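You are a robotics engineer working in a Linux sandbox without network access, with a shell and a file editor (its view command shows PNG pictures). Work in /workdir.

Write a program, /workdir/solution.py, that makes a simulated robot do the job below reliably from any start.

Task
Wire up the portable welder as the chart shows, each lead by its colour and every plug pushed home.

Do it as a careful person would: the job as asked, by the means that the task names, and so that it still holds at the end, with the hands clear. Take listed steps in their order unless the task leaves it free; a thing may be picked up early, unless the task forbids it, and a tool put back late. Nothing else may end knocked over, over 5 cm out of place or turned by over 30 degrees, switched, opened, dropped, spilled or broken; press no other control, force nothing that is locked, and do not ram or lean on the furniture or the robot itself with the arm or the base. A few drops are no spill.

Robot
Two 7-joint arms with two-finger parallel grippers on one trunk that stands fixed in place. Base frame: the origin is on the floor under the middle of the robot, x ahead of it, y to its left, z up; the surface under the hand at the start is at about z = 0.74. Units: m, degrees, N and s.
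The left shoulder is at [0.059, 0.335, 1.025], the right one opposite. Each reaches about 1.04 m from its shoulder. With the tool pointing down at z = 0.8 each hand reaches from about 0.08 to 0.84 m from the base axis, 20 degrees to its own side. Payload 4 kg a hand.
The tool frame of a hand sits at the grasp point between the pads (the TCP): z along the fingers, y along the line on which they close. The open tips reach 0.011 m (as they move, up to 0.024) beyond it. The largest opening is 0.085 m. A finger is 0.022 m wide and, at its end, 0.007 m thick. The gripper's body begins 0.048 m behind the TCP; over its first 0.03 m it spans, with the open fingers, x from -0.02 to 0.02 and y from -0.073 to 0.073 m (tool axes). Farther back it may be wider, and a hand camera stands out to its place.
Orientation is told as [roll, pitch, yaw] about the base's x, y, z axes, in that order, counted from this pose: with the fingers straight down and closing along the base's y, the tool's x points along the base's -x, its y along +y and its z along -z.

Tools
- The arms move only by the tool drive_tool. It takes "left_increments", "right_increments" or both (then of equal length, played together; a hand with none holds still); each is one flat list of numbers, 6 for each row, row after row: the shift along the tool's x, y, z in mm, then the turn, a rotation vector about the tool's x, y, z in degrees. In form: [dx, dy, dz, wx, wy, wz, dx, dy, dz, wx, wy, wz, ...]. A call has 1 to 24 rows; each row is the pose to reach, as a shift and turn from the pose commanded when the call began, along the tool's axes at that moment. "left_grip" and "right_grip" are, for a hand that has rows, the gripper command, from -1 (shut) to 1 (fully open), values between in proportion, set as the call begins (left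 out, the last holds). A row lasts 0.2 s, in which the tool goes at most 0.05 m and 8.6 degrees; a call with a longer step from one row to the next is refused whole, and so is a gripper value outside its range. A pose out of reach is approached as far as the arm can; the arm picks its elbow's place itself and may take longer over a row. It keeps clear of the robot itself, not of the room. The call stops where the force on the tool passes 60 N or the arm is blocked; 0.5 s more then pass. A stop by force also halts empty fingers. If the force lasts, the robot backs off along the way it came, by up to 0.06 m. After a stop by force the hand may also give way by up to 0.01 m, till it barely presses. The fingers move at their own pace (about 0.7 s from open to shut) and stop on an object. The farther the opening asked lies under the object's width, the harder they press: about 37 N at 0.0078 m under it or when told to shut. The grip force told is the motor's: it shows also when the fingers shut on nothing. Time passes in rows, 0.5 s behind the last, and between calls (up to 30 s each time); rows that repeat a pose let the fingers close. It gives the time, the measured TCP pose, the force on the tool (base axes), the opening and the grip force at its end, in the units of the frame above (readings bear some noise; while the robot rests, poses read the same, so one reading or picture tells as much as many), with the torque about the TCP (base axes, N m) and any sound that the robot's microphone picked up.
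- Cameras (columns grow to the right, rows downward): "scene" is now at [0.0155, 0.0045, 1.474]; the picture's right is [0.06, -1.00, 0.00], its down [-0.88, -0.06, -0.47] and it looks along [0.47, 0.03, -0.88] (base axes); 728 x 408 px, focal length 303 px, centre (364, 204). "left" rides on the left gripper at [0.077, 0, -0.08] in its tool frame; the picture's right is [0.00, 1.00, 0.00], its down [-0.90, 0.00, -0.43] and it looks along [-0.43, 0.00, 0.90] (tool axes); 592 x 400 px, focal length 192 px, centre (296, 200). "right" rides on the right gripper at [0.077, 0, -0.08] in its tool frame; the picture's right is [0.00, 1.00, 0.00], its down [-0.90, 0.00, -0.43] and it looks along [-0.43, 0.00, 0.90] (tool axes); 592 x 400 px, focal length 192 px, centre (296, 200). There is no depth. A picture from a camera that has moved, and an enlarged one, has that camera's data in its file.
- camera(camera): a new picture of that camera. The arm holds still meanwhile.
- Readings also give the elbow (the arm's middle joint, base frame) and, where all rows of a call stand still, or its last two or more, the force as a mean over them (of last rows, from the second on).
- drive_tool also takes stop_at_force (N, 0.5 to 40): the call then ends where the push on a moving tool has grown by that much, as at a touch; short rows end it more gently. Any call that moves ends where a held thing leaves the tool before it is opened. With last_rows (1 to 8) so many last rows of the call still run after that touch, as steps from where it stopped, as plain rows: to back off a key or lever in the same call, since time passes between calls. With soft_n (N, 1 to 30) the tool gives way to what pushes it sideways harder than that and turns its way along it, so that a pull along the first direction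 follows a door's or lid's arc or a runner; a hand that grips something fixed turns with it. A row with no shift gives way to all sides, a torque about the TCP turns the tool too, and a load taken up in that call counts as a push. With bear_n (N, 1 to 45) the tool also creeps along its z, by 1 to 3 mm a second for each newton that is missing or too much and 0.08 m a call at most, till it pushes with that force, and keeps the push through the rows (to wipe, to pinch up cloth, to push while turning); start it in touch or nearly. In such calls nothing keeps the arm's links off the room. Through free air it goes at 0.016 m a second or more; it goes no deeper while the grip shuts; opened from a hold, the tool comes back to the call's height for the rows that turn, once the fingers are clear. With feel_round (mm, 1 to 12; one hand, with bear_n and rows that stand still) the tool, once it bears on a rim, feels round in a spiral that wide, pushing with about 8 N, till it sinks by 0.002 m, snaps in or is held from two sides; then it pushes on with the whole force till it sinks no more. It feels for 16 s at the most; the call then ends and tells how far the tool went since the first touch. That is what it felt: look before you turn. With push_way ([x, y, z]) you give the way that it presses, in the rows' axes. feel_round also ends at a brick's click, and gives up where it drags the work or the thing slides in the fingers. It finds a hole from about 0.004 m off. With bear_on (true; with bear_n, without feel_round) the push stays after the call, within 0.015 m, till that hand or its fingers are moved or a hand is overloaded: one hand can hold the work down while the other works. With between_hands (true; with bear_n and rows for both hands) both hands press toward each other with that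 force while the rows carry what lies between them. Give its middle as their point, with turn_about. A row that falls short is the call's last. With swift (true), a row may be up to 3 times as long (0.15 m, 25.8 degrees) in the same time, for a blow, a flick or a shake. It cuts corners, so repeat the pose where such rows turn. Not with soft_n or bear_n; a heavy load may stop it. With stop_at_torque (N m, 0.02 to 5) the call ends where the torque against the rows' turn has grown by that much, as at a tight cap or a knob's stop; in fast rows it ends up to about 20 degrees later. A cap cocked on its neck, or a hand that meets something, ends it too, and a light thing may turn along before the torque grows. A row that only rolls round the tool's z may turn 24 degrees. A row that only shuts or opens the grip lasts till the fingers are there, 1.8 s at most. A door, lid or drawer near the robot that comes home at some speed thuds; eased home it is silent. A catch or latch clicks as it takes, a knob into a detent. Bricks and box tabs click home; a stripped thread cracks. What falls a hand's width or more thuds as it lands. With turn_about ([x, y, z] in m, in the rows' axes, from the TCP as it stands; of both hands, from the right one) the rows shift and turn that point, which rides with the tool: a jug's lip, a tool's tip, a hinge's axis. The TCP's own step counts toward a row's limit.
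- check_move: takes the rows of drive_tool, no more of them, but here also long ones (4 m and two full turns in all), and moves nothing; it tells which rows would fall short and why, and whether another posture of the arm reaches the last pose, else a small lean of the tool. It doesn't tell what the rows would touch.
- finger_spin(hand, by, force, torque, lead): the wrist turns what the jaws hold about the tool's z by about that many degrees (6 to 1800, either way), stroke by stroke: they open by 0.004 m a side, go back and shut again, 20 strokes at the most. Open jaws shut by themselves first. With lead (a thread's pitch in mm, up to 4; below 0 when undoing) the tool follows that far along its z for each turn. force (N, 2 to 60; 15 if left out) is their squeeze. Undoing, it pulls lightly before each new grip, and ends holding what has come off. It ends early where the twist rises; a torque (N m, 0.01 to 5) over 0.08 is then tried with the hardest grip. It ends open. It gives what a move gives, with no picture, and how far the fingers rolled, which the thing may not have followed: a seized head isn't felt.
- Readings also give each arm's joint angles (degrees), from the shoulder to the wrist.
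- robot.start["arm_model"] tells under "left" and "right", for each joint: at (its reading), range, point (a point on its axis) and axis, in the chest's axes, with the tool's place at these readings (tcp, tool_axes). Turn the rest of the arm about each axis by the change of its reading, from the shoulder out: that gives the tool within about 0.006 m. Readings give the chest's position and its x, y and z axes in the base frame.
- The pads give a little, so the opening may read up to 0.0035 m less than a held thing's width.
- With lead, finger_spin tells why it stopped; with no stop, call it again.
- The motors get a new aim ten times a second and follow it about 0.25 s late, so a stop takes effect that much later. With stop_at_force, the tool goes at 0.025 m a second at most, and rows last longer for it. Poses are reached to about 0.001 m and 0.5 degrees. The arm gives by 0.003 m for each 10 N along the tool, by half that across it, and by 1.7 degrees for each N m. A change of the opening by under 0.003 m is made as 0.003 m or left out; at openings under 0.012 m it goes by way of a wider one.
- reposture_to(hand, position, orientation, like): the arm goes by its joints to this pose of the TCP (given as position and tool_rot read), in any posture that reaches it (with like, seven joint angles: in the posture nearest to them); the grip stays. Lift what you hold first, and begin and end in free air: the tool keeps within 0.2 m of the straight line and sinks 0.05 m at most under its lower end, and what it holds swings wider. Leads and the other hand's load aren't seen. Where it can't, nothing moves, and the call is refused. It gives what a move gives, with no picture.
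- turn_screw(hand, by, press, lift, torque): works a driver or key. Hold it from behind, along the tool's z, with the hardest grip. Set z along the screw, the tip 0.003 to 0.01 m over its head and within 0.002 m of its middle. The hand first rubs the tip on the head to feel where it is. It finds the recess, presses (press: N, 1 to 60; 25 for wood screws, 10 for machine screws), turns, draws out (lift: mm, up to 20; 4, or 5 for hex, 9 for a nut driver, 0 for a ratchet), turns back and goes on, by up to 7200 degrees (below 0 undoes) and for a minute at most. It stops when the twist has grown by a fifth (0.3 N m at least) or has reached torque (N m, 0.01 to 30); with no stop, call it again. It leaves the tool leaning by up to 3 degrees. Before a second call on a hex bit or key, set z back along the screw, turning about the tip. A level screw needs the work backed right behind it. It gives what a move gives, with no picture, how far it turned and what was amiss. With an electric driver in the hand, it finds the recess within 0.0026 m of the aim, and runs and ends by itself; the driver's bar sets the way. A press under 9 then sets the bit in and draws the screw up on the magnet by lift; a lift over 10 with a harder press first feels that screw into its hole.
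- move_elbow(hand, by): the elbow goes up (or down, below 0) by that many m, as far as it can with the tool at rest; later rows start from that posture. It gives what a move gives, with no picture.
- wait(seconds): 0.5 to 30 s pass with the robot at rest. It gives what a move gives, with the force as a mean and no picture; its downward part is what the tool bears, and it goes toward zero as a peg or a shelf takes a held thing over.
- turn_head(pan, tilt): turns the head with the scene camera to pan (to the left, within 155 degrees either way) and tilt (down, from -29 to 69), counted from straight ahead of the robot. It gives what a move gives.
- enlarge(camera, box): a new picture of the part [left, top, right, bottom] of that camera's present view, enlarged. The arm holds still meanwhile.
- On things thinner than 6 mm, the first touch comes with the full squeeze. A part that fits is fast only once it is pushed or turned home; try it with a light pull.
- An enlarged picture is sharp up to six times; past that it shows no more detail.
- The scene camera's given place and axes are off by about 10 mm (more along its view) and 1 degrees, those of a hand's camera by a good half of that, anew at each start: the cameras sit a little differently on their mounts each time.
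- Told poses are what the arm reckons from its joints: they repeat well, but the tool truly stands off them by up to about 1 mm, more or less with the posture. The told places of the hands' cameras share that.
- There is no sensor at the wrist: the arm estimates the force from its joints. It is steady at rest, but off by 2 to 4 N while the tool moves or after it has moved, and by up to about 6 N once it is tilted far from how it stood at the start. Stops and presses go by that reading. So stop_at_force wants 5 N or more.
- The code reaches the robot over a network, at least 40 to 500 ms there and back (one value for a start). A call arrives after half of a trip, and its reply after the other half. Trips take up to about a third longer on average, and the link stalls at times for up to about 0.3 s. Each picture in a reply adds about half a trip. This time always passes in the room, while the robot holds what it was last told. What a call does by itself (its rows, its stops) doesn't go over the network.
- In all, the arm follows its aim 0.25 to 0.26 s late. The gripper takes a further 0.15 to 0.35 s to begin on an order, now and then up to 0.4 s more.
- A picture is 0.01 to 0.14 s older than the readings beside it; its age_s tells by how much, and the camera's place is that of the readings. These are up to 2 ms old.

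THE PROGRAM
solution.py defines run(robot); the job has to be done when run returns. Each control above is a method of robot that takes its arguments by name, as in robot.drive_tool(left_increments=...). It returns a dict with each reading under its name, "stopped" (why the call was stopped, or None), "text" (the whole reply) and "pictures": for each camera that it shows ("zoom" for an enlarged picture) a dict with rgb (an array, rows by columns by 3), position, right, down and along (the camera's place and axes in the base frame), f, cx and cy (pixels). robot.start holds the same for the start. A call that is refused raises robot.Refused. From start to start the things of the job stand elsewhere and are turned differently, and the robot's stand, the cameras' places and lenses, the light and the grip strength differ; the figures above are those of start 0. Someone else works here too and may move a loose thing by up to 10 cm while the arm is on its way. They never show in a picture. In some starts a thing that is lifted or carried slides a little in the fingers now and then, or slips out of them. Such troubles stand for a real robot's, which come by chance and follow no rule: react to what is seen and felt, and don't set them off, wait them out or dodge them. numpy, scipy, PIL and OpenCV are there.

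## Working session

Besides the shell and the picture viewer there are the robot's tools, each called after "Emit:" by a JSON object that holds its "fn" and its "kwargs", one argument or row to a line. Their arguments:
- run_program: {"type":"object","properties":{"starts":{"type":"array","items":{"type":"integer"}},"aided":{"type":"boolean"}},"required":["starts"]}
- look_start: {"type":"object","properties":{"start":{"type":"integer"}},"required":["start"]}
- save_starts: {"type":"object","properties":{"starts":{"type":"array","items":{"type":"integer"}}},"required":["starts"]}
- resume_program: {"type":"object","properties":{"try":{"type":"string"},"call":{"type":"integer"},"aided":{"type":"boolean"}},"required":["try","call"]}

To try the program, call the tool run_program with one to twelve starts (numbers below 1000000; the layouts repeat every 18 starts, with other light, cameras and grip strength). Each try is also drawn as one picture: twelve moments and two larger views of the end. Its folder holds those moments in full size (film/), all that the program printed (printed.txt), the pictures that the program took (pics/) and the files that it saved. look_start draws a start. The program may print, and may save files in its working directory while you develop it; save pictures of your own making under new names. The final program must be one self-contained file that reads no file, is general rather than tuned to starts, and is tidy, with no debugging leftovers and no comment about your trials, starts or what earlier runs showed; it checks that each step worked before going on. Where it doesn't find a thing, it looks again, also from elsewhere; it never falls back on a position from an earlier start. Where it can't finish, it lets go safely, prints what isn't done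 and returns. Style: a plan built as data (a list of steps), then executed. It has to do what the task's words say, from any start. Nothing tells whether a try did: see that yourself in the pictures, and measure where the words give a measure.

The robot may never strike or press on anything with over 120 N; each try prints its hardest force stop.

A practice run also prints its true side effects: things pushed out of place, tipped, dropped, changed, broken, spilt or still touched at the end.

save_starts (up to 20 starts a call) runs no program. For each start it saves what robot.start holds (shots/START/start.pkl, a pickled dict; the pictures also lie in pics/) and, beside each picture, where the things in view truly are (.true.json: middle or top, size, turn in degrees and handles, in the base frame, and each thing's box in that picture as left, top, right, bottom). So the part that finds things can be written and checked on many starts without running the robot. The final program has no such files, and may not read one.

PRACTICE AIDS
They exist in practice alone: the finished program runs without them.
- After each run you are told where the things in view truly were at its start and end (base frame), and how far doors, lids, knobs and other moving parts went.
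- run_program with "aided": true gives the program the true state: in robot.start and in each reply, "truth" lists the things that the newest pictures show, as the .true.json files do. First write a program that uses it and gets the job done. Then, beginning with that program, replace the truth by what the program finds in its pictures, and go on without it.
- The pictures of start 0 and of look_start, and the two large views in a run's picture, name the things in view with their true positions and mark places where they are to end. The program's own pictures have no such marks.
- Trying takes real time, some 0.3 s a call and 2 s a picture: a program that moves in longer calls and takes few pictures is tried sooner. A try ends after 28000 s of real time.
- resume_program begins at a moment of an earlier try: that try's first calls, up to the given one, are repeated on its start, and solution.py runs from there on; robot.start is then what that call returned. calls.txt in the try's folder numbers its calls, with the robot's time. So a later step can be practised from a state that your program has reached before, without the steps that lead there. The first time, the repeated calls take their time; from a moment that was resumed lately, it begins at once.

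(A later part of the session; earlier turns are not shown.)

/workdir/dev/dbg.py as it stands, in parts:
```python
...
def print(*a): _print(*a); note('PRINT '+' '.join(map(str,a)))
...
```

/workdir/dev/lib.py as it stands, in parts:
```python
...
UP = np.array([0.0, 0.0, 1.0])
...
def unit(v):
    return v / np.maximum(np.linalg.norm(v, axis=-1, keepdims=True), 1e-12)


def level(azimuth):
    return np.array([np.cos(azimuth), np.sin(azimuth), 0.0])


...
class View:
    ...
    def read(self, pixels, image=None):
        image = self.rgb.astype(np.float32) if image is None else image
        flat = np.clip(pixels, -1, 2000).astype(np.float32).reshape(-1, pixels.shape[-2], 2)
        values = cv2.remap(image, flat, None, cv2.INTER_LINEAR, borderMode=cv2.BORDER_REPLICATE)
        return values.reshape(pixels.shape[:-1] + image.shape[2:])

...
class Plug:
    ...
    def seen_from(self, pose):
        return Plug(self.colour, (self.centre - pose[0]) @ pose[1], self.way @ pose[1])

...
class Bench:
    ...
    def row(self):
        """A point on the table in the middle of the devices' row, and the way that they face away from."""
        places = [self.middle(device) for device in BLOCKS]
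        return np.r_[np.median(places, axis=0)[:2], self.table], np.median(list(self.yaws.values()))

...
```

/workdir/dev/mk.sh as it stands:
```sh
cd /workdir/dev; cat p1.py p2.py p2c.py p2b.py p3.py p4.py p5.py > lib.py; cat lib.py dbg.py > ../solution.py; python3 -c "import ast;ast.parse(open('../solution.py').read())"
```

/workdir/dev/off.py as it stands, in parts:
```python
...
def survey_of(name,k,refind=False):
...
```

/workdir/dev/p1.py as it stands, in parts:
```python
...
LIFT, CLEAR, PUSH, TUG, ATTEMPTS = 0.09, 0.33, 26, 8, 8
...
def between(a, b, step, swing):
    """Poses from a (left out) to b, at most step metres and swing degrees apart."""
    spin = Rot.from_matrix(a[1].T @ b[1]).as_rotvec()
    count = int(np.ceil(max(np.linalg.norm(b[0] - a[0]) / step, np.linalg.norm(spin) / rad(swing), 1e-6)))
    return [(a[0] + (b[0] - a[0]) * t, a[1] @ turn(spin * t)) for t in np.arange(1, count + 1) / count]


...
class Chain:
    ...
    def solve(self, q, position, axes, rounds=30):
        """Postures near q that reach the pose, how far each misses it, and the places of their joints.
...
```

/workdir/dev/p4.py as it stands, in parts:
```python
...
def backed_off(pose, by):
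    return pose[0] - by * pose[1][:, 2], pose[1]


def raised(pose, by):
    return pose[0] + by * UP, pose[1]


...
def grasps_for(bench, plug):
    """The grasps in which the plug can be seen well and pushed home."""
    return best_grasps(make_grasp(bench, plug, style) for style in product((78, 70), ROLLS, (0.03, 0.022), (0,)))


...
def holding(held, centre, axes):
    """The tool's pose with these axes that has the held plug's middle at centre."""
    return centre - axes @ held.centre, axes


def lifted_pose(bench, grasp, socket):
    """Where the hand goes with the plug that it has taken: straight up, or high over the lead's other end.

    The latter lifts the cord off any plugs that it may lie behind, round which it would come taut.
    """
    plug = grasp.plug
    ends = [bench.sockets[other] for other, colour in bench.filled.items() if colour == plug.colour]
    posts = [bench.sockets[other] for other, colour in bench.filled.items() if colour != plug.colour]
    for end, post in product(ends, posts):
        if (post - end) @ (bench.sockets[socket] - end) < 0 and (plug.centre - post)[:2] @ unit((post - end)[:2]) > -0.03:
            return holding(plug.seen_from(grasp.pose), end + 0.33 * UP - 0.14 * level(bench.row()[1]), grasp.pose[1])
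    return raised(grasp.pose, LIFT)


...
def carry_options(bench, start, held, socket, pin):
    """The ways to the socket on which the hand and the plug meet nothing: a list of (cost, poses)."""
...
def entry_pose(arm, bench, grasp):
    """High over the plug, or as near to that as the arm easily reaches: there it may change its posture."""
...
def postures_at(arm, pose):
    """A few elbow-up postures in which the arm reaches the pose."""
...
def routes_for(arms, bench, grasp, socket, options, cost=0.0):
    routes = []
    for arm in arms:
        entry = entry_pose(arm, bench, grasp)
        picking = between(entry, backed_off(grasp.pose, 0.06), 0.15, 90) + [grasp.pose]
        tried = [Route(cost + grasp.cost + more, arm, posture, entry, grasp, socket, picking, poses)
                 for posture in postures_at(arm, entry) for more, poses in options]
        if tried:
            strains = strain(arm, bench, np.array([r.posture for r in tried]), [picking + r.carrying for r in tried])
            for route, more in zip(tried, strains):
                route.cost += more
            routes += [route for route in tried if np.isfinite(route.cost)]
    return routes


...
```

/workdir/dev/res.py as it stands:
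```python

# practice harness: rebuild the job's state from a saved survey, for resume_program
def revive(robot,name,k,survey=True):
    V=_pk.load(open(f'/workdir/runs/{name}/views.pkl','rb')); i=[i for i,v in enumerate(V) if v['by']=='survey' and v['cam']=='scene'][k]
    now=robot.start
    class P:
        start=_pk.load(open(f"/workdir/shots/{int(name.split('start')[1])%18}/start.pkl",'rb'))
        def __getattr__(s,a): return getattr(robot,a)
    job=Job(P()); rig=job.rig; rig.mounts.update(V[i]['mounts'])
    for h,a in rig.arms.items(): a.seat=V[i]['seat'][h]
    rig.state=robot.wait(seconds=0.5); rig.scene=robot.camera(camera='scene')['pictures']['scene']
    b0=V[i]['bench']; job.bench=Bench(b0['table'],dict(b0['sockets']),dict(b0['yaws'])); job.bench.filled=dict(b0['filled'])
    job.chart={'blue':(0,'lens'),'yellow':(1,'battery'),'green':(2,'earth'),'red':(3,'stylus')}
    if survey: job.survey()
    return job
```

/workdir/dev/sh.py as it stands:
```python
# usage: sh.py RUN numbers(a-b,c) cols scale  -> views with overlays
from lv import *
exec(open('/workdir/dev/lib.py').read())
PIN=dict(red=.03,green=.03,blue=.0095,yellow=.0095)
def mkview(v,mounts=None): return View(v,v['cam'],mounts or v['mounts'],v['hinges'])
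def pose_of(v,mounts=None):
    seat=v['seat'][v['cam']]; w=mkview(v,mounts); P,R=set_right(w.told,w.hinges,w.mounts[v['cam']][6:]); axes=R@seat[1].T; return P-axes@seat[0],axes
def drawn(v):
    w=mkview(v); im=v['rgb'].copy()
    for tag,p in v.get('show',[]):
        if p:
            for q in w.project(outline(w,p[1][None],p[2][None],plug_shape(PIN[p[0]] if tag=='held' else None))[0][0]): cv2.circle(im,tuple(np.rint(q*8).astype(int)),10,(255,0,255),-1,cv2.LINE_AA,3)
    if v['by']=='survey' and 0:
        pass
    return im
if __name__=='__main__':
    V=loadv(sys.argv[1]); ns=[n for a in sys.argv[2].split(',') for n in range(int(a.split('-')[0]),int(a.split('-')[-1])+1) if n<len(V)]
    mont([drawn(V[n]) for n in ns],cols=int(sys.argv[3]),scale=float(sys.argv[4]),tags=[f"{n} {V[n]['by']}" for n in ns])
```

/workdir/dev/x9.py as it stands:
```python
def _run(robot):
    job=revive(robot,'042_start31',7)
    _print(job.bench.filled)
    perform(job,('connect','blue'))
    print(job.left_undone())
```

View /workdir/v/a.png

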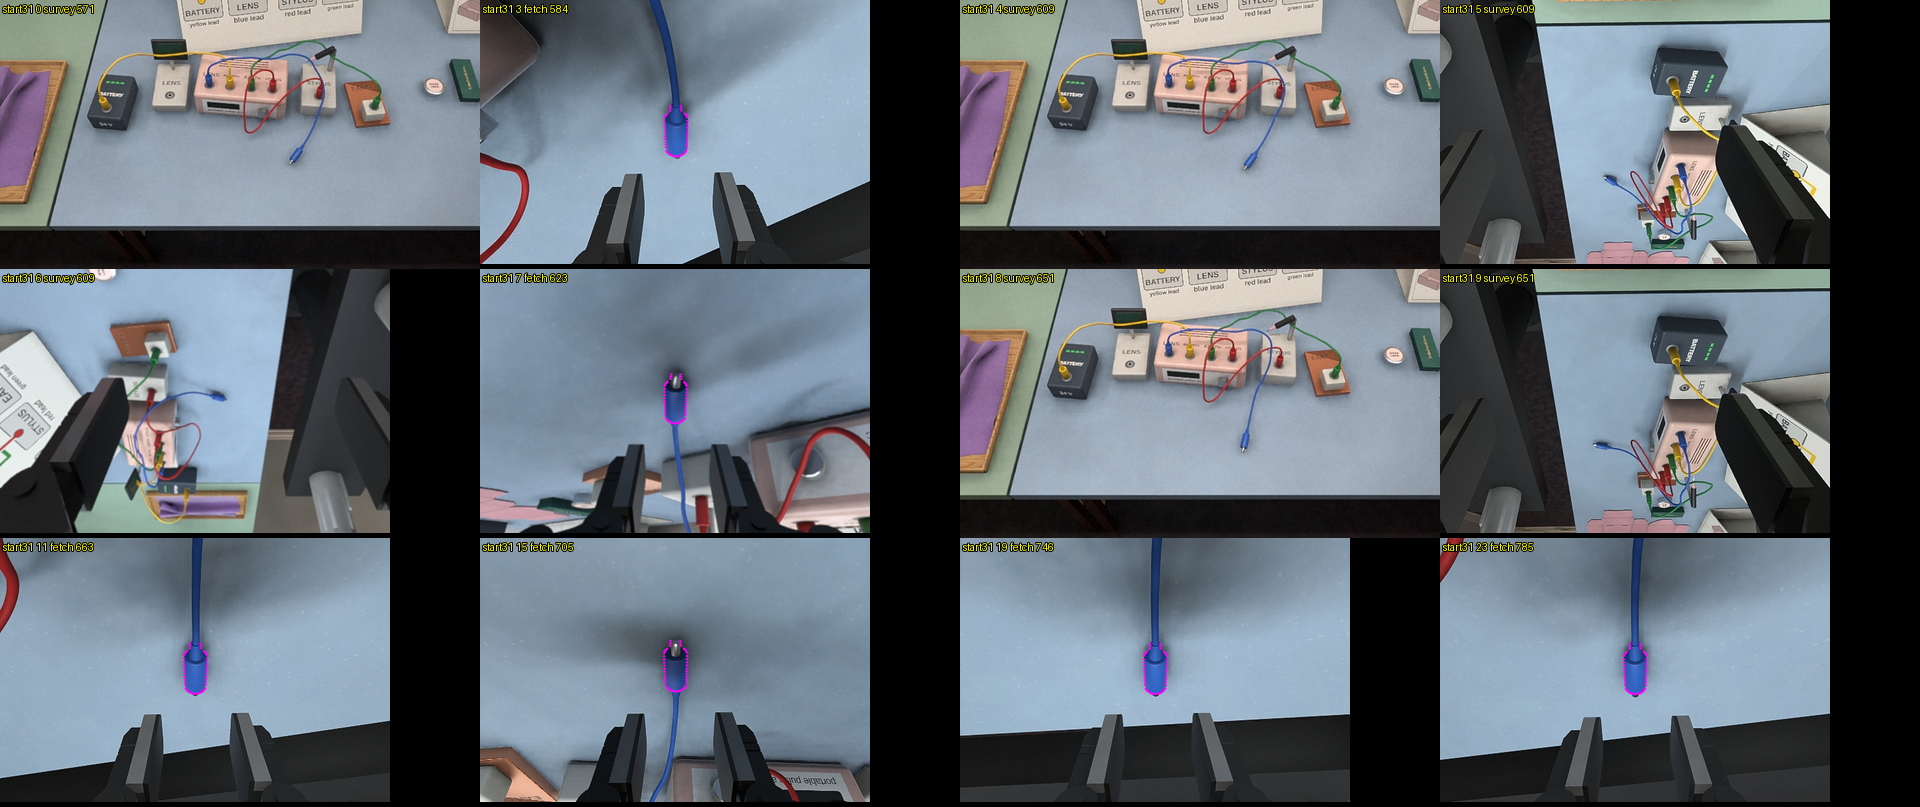

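```bash
cd /workdir/dev; cat > t47.py <<'E'
from off import *
views,b,arms,n=survey_of('042_start31',7)
plug=[p for p in b.loose if p.colour=='blue'][0]; socket=('lens',0); pin=0.0095
for g in grasps_for(b,plug)[:2]:
    st=lifted_pose(b,g,socket); print(st[0])
    for start in (st,raised(g.pose,LIFT)):
        opts=carry_options(b,start,plug.seen_from(g.pose),socket,pin)
        print(len(opts),[round(o[0],2) for o in opts])
        R=routes_for(arms,b,g,socket,opts); print('routes',len(R),[(r.arm.name,round(r.cost,1)) for r in sorted(R,key=lambda r:r.cost)[:5]])
E
python3 t47.py
```

```text
[0.38199406 0.09176705 1.15940962]
12 [0.0, 0.0, 1.5, 1.5, np.float64(0.4), np.float64(0.4), np.float64(1.9), np.float64(1.9), 0.2, 0.2, 1.7, 1.7]
routes 0 []
12 [0.0, 0.0, 1.5, 1.5, np.float64(0.4), np.float64(0.4), np.float64(1.9), np.float64(1.9), 0.2, 0.2, 1.7, 1.7]
routes 26 [('right', np.float64(1.0)), ('right', np.float64(1.0)), ('right', np.float64(1.1)), ('right', np.float64(1.1)), ('right', np.float64(1.1))]
[0.38330237 0.09367054 1.16004371]
12 [0.0, 0.0, 1.5, 1.5, np.float64(0.25), np.float64(0.25), np.float64(1.75), np.float64(1.75), 0.2, 0.2, 1.7, 1.7]
routes 0 []
12 [0.0, 0.0, 1.5, 1.5, np.float64(0.25), np.float64(0.25), np.float64(1.75), np.float64(1.75), 0.2, 0.2, 1.7, 1.7]
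routes 30 [('right', np.float64(1.3)), ('right', np.float64(1.3)), ('right', np.float64(1.3)), ('right', np.float64(1.3)), ('right', np.float64(1.3))]
```

```bash
cd /workdir/dev; cat >> t47.py <<'E'
g=grasps_for(b,plug)[0]
for arm in arms[1:]:
  for hz in (0,-0.05,-0.1):
    st=raised(lifted_pose(b,g,socket),hz)
    opts=carry_options(b,st,plug.seen_from(g.pose),socket,pin)
    entry=entry_pose(arm,b,g)
    for q in postures_at(arm,entry)[:3]:
        print(arm.name,hz,np.degrees(q).round())
        q=q[None]
        for k,pose in enumerate(between(entry,g.pose,0.1,30)+between(g.pose,st,0.1,30)+opts[0][1]):
            q,miss,J=arm.chain.solve(q,*pose,rounds=6)
            if k%3==0 and hz==0: print('   ',pose[0].round(2),np.degrees(q[0]).round(),(1000*miss).round(1),J[0,3].round(2))
E
python3 t47.py | tail -n +11 | head -40
```

```text
right 0 [ -12.   40.  -89.   85.   40.   93. -112.]
    [ 0.4  -0.09  0.96] [ -11.   46.  -83.   98.   46.   80. -118.] [0.] [ 0.35 -0.4   1.32]
    [ 0.39 -0.05  0.85] [  -1.   54.  -71.  104.   56.   66. -127.] [0.] [ 0.4  -0.35  1.27]
    [0.39 0.06 1.08] [  18.   44.  -76.   63.   43.  100. -117.] [0.] [ 0.34 -0.25  1.33]
    [0.39 0.09 1.14] [  33.   45.  -71.   43.   48.  112. -110.] [0.] [ 0.31 -0.18  1.33]
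    [0.4  0.1  1.07] [  33.   46.  -68.   56.   56.  104. -109.] [0.] [ 0.32 -0.17  1.32]
    [0.42 0.11 1.01] [  34.   48.  -65.   70.   64.   95. -112.] [0.] [ 0.32 -0.16  1.31]
    [0.43 0.11 0.94] [  36.   51.  -60.   83.   76.   87. -118.] [0.] [ 0.32 -0.15  1.29]
    [0.45 0.12 0.88] [  40.   56.  -52.   95.   92.   81. -129.] [0.] [ 0.33 -0.11  1.27]
    [0.51 0.17 0.83] [  57.   74.  -30.   86.  117.   94. -148.] [0.] [0.29 0.   1.14]
right 0 [ 14.  17. -28.  86.   8.  79. -81.]
    [ 0.4  -0.09  0.96] [ 15.  22. -27.  99.  11.  62. -83.] [0.] [ 0.21 -0.3   1.42]
    [ 0.39 -0.05  0.85] [ 23.  34. -24. 105.  18.  45. -93.] [0.] [ 0.28 -0.25  1.38]
    [0.39 0.06 1.08] [ 34.  29. -28.  64.  13.  89. -97.] [0.] [ 0.23 -0.22  1.39]
    [0.39 0.09 1.14] [ 44.  35. -26.  44.  18. 104. -96.] [0.] [ 0.24 -0.17  1.37]
    [0.4  0.1  1.07] [ 47.  35. -25.  57.  27.  91. -95.] [0.] [ 0.23 -0.16  1.37]
    [0.42 0.11 1.01] [ 51.  36. -22.  71.  37.  78. -98.] [0.] [ 0.22 -0.14  1.37]
    [0.43 0.11 0.94] [  56.   38.  -18.   84.   51.   64. -107.] [0.] [ 0.21 -0.12  1.36]
    [0.45 0.12 0.88] [  63.   43.  -10.   96.   70.   53. -124.] [0.] [ 0.19 -0.08  1.33]
    [0.51 0.17 0.83] [  79.   69.    8.   87.   94.   66. -156.] [0.] [0.14 0.05 1.17]
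right 0 [ 27.  15. -11.  87.   3.  79. -76.]
    [ 0.4  -0.09  0.96] [ 27.  20. -10.  99.   4.  62. -77.] [0.] [ 0.19 -0.27  1.42]
    [ 0.39 -0.05  0.85] [ 33.  32.  -9. 105.   6.  43. -82.] [0.] [ 0.25 -0.22  1.38]
    [0.39 0.06 1.08] [ 43.  27. -11.  65.   4.  88. -91.] [0.] [ 0.2 -0.2  1.4]
    [0.39 0.09 1.14] [ 50.  33. -10.  44.   9. 103. -91.] [0.] [ 0.21 -0.16  1.38]
    [0.4  0.1  1.07] [ 55.  33.  -9.  58.  18.  89. -89.] [0.] [ 0.2  -0.15  1.38]
    [0.42 0.11 1.01] [ 60.  34.  -7.  71.  28.  74. -92.] [0.] [ 0.18 -0.13  1.37]
    [0.43 0.11 0.94] [  66.   37.   -2.   85.   42.   59. -101.] [0.] [ 0.17 -0.1   1.36]
    [0.45 0.12 0.88] [  74.   43.    7.   96.   61.   44. -119.] [0.] [ 0.14 -0.06  1.33]
    [0.51 0.17 0.83] [  83.   69.   15.   87.   91.   62. -156.] [0.] [0.12 0.06 1.17]
right -0.05 [ -12.   40.  -89.   85.   40.   93. -112.]
right -0.05 [ 14.  17. -28.  86.   8.  79. -81.]
right -0.05 [ 27.  15. -11.  87.   3.  79. -76.]
right -0.1 [ -12.   40.  -89.   85.   40.   93. -112.]
right -0.1 [ 14.  17. -28.  86.   8.  79. -81.]
right -0.1 [ 27.  15. -11.  87.   3.  79. -76.]
```

```bash
cd /workdir/dev; python3 - <<'E'
s=open('p4.py').read()
s=s.replace('''            return holding(plug.seen_from(grasp.pose), end + 0.33 * UP - 0.14 * level(bench.row()[1]), grasp.pose[1])
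''','''            out = unit(unit((plug.centre - end) * [1, 1, 0]) - level(bench.row()[1]))
            return holding(plug.seen_from(grasp.pose), end + 0.32 * UP + 0.15 * out, grasp.pose[1])
''')
s=s.replace('''    routes = []
    for arm in arms:
        entry = entry_pose(arm, bench, grasp)
        picking = between(entry, backed_off(grasp.pose, 0.06), 0.15, 90) + [grasp.pose]
''','''    routes, lifting = [], between(grasp.pose, options[0][1][0], 0.12, 90)[:-1] if options else []
    for arm in arms:
        entry = entry_pose(arm, bench, grasp)
        picking = between(entry, backed_off(grasp.pose, 0.06), 0.15, 90) + [grasp.pose] + lifting
''')
open('p4.py','w').write(s)
E
sh mk.sh; python3 t47.py | head -10;  cat lib.py dbg.py res.py x9.py > ../solution.py
```

```text
[0.38530149 0.01786601 1.14940962]
12 [0.0, 0.0, 1.5, 1.5, np.float64(0.4), np.float64(0.4), np.float64(1.9), np.float64(1.9), 0.2, 0.2, 1.7, 1.7]
routes 27 [('right', np.float64(1.0)), ('right', np.float64(1.1)), ('right', np.float64(1.1)), ('right', np.float64(1.1)), ('right', np.float64(1.1))]
12 [0.0, 0.0, 1.5, 1.5, np.float64(0.4), np.float64(0.4), np.float64(1.9), np.float64(1.9), 0.2, 0.2, 1.7, 1.7]
routes 26 [('right', np.float64(1.0)), ('right', np.float64(1.0)), ('right', np.float64(1.1)), ('right', np.float64(1.1)), ('right', np.float64(1.1))]
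[0.38660979 0.0197695  1.15004371]
12 [0.0, 0.0, 1.5, 1.5, np.float64(0.25), np.float64(0.25), np.float64(1.75), np.float64(1.75), 0.2, 0.2, 1.7, 1.7]
routes 17 [('right', np.float64(1.7)), ('right', np.float64(1.7)), ('right', np.float64(1.8)), ('right', np.float64(1.8)), ('right', np.float64(1.8))]
12 [0.0, 0.0, 1.5, 1.5, np.float64(0.25), np.float64(0.25), np.float64(1.75), np.float64(1.75), 0.2, 0.2, 1.7, 1.7]
routes 30 [('right', np.float64(1.3)), ('right', np.float64(1.3)), ('right', np.float64(1.3)), ('right', np.float64(1.3)), ('right', np.float64(1.3))]
```

Emit:
{"fn": "resume_program", "kwargs": {
  "try": "042_start31",
  "call": 271
}}

```text
start 31: the program ran to its end; ended at 660 s after 37 calls; force stops 0; side effects: none; picture: runs/047_start31/film.png
truly, at the start (base frame, m): yellow lead middle [0.271, 0.183, 0.742]; yellow plug middle [0.293, 0.061, 0.747], turned 19.0 degrees; yellow plug middle [0.331, 0.075, 0.747], turned 19.0 degrees; blue lead middle [0.396, -0.242, 0.743]; blue plug middle [0.414, -0.119, 0.747], turned 169.0 degrees; blue plug middle [0.452, -0.131, 0.747], turned -154.0 degrees; red lead middle [0.424, 0.194, 0.743]; red plug middle [0.386, 0.07, 0.747], turned 165.0 degrees; red plug middle [0.424, 0.057, 0.747], turned -23.0 degrees; green lead middle [0.279, -0.152, 0.742]; green plug middle [0.314, -0.022, 0.747], turned 157.0 degrees; green plug middle [0.351, -0.038, 0.747], turned 157.0 degrees; stylus stand middle [0.541, -0.141, 0.797], turned -96.0 degrees; portable welder middle [0.532, 0.019, 0.776], turned -96.0 degrees; earth block middle [0.516, -0.245, 0.76], turned -83.0 degrees; battery pack middle [0.507, 0.286, 0.765], turned -97.0 degrees
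truly, at the end (base frame, m): yellow lead middle [0.545, 0.173, 0.851]; yellow plug middle [0.476, 0.288, 0.804], turned -13.0 degrees; yellow plug middle [0.512, 0.042, 0.826], turned -39.0 degrees; blue lead middle [0.509, 0.059, 0.85]; blue plug middle [0.522, 0.17, 0.782], turned -152.0 degrees; blue plug middle [0.516, 0.084, 0.826], turned 153.0 degrees; red lead middle [0.471, -0.037, 0.833]; red plug middle [0.511, -0.138, 0.784], turned 1.0 degrees; red plug middle [0.504, -0.041, 0.816], turned 40.0 degrees; green lead middle [0.557, -0.123, 0.841]; green plug middle [0.486, -0.248, 0.784], turned -180.0 degrees; green plug middle [0.508, 0.0, 0.816], turned -141.0 degrees; pink mailer left inner wall middle [0.41, -0.498, 0.741], turned to 0.0 degrees (shut 90.0, open 0.0); purple cloth middle [0.459, 0.519, 0.753], its own corners [[0.333, 0.609, 0.746], [0.332, 0.423, 0.748], [0.604, 0.449, 0.746], [0.597, 0.606, 0.746]], 64% lying open; pink mailer left wall top middle [0.41, -0.53, 0.741], turned to 0.0 degrees (shut 90.0, open 0.0); pink mailer left front ear middle [0.328, -0.571, 0.741], turned to -0.0 degrees (shut 90.0, open 0.0)
truly, parts that move: pink mailer left inner wall turns from 90 (shut) to 0 (open) degrees: 0 at the start, 0 to 0 on the way, 0 at the end; pink mailer left wall top turns from 90 (shut) to 0 (open) degrees: 0 at the start, 0 to 0 on the way, 0 at the end; pink mailer left front ear turns from 90 (shut) to 0 (open) degrees: -0 at the start, -0 to -0 on the way, -0 at the end
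{('welder', 2): 'green', ('earth', 0): 'green', ('welder', 1): 'yellow', ('battery', 0): 'yellow', ('welder', 3): 'red', ('stylus', 0): 'red', ('welder', 0): 'blue'}
[]
```

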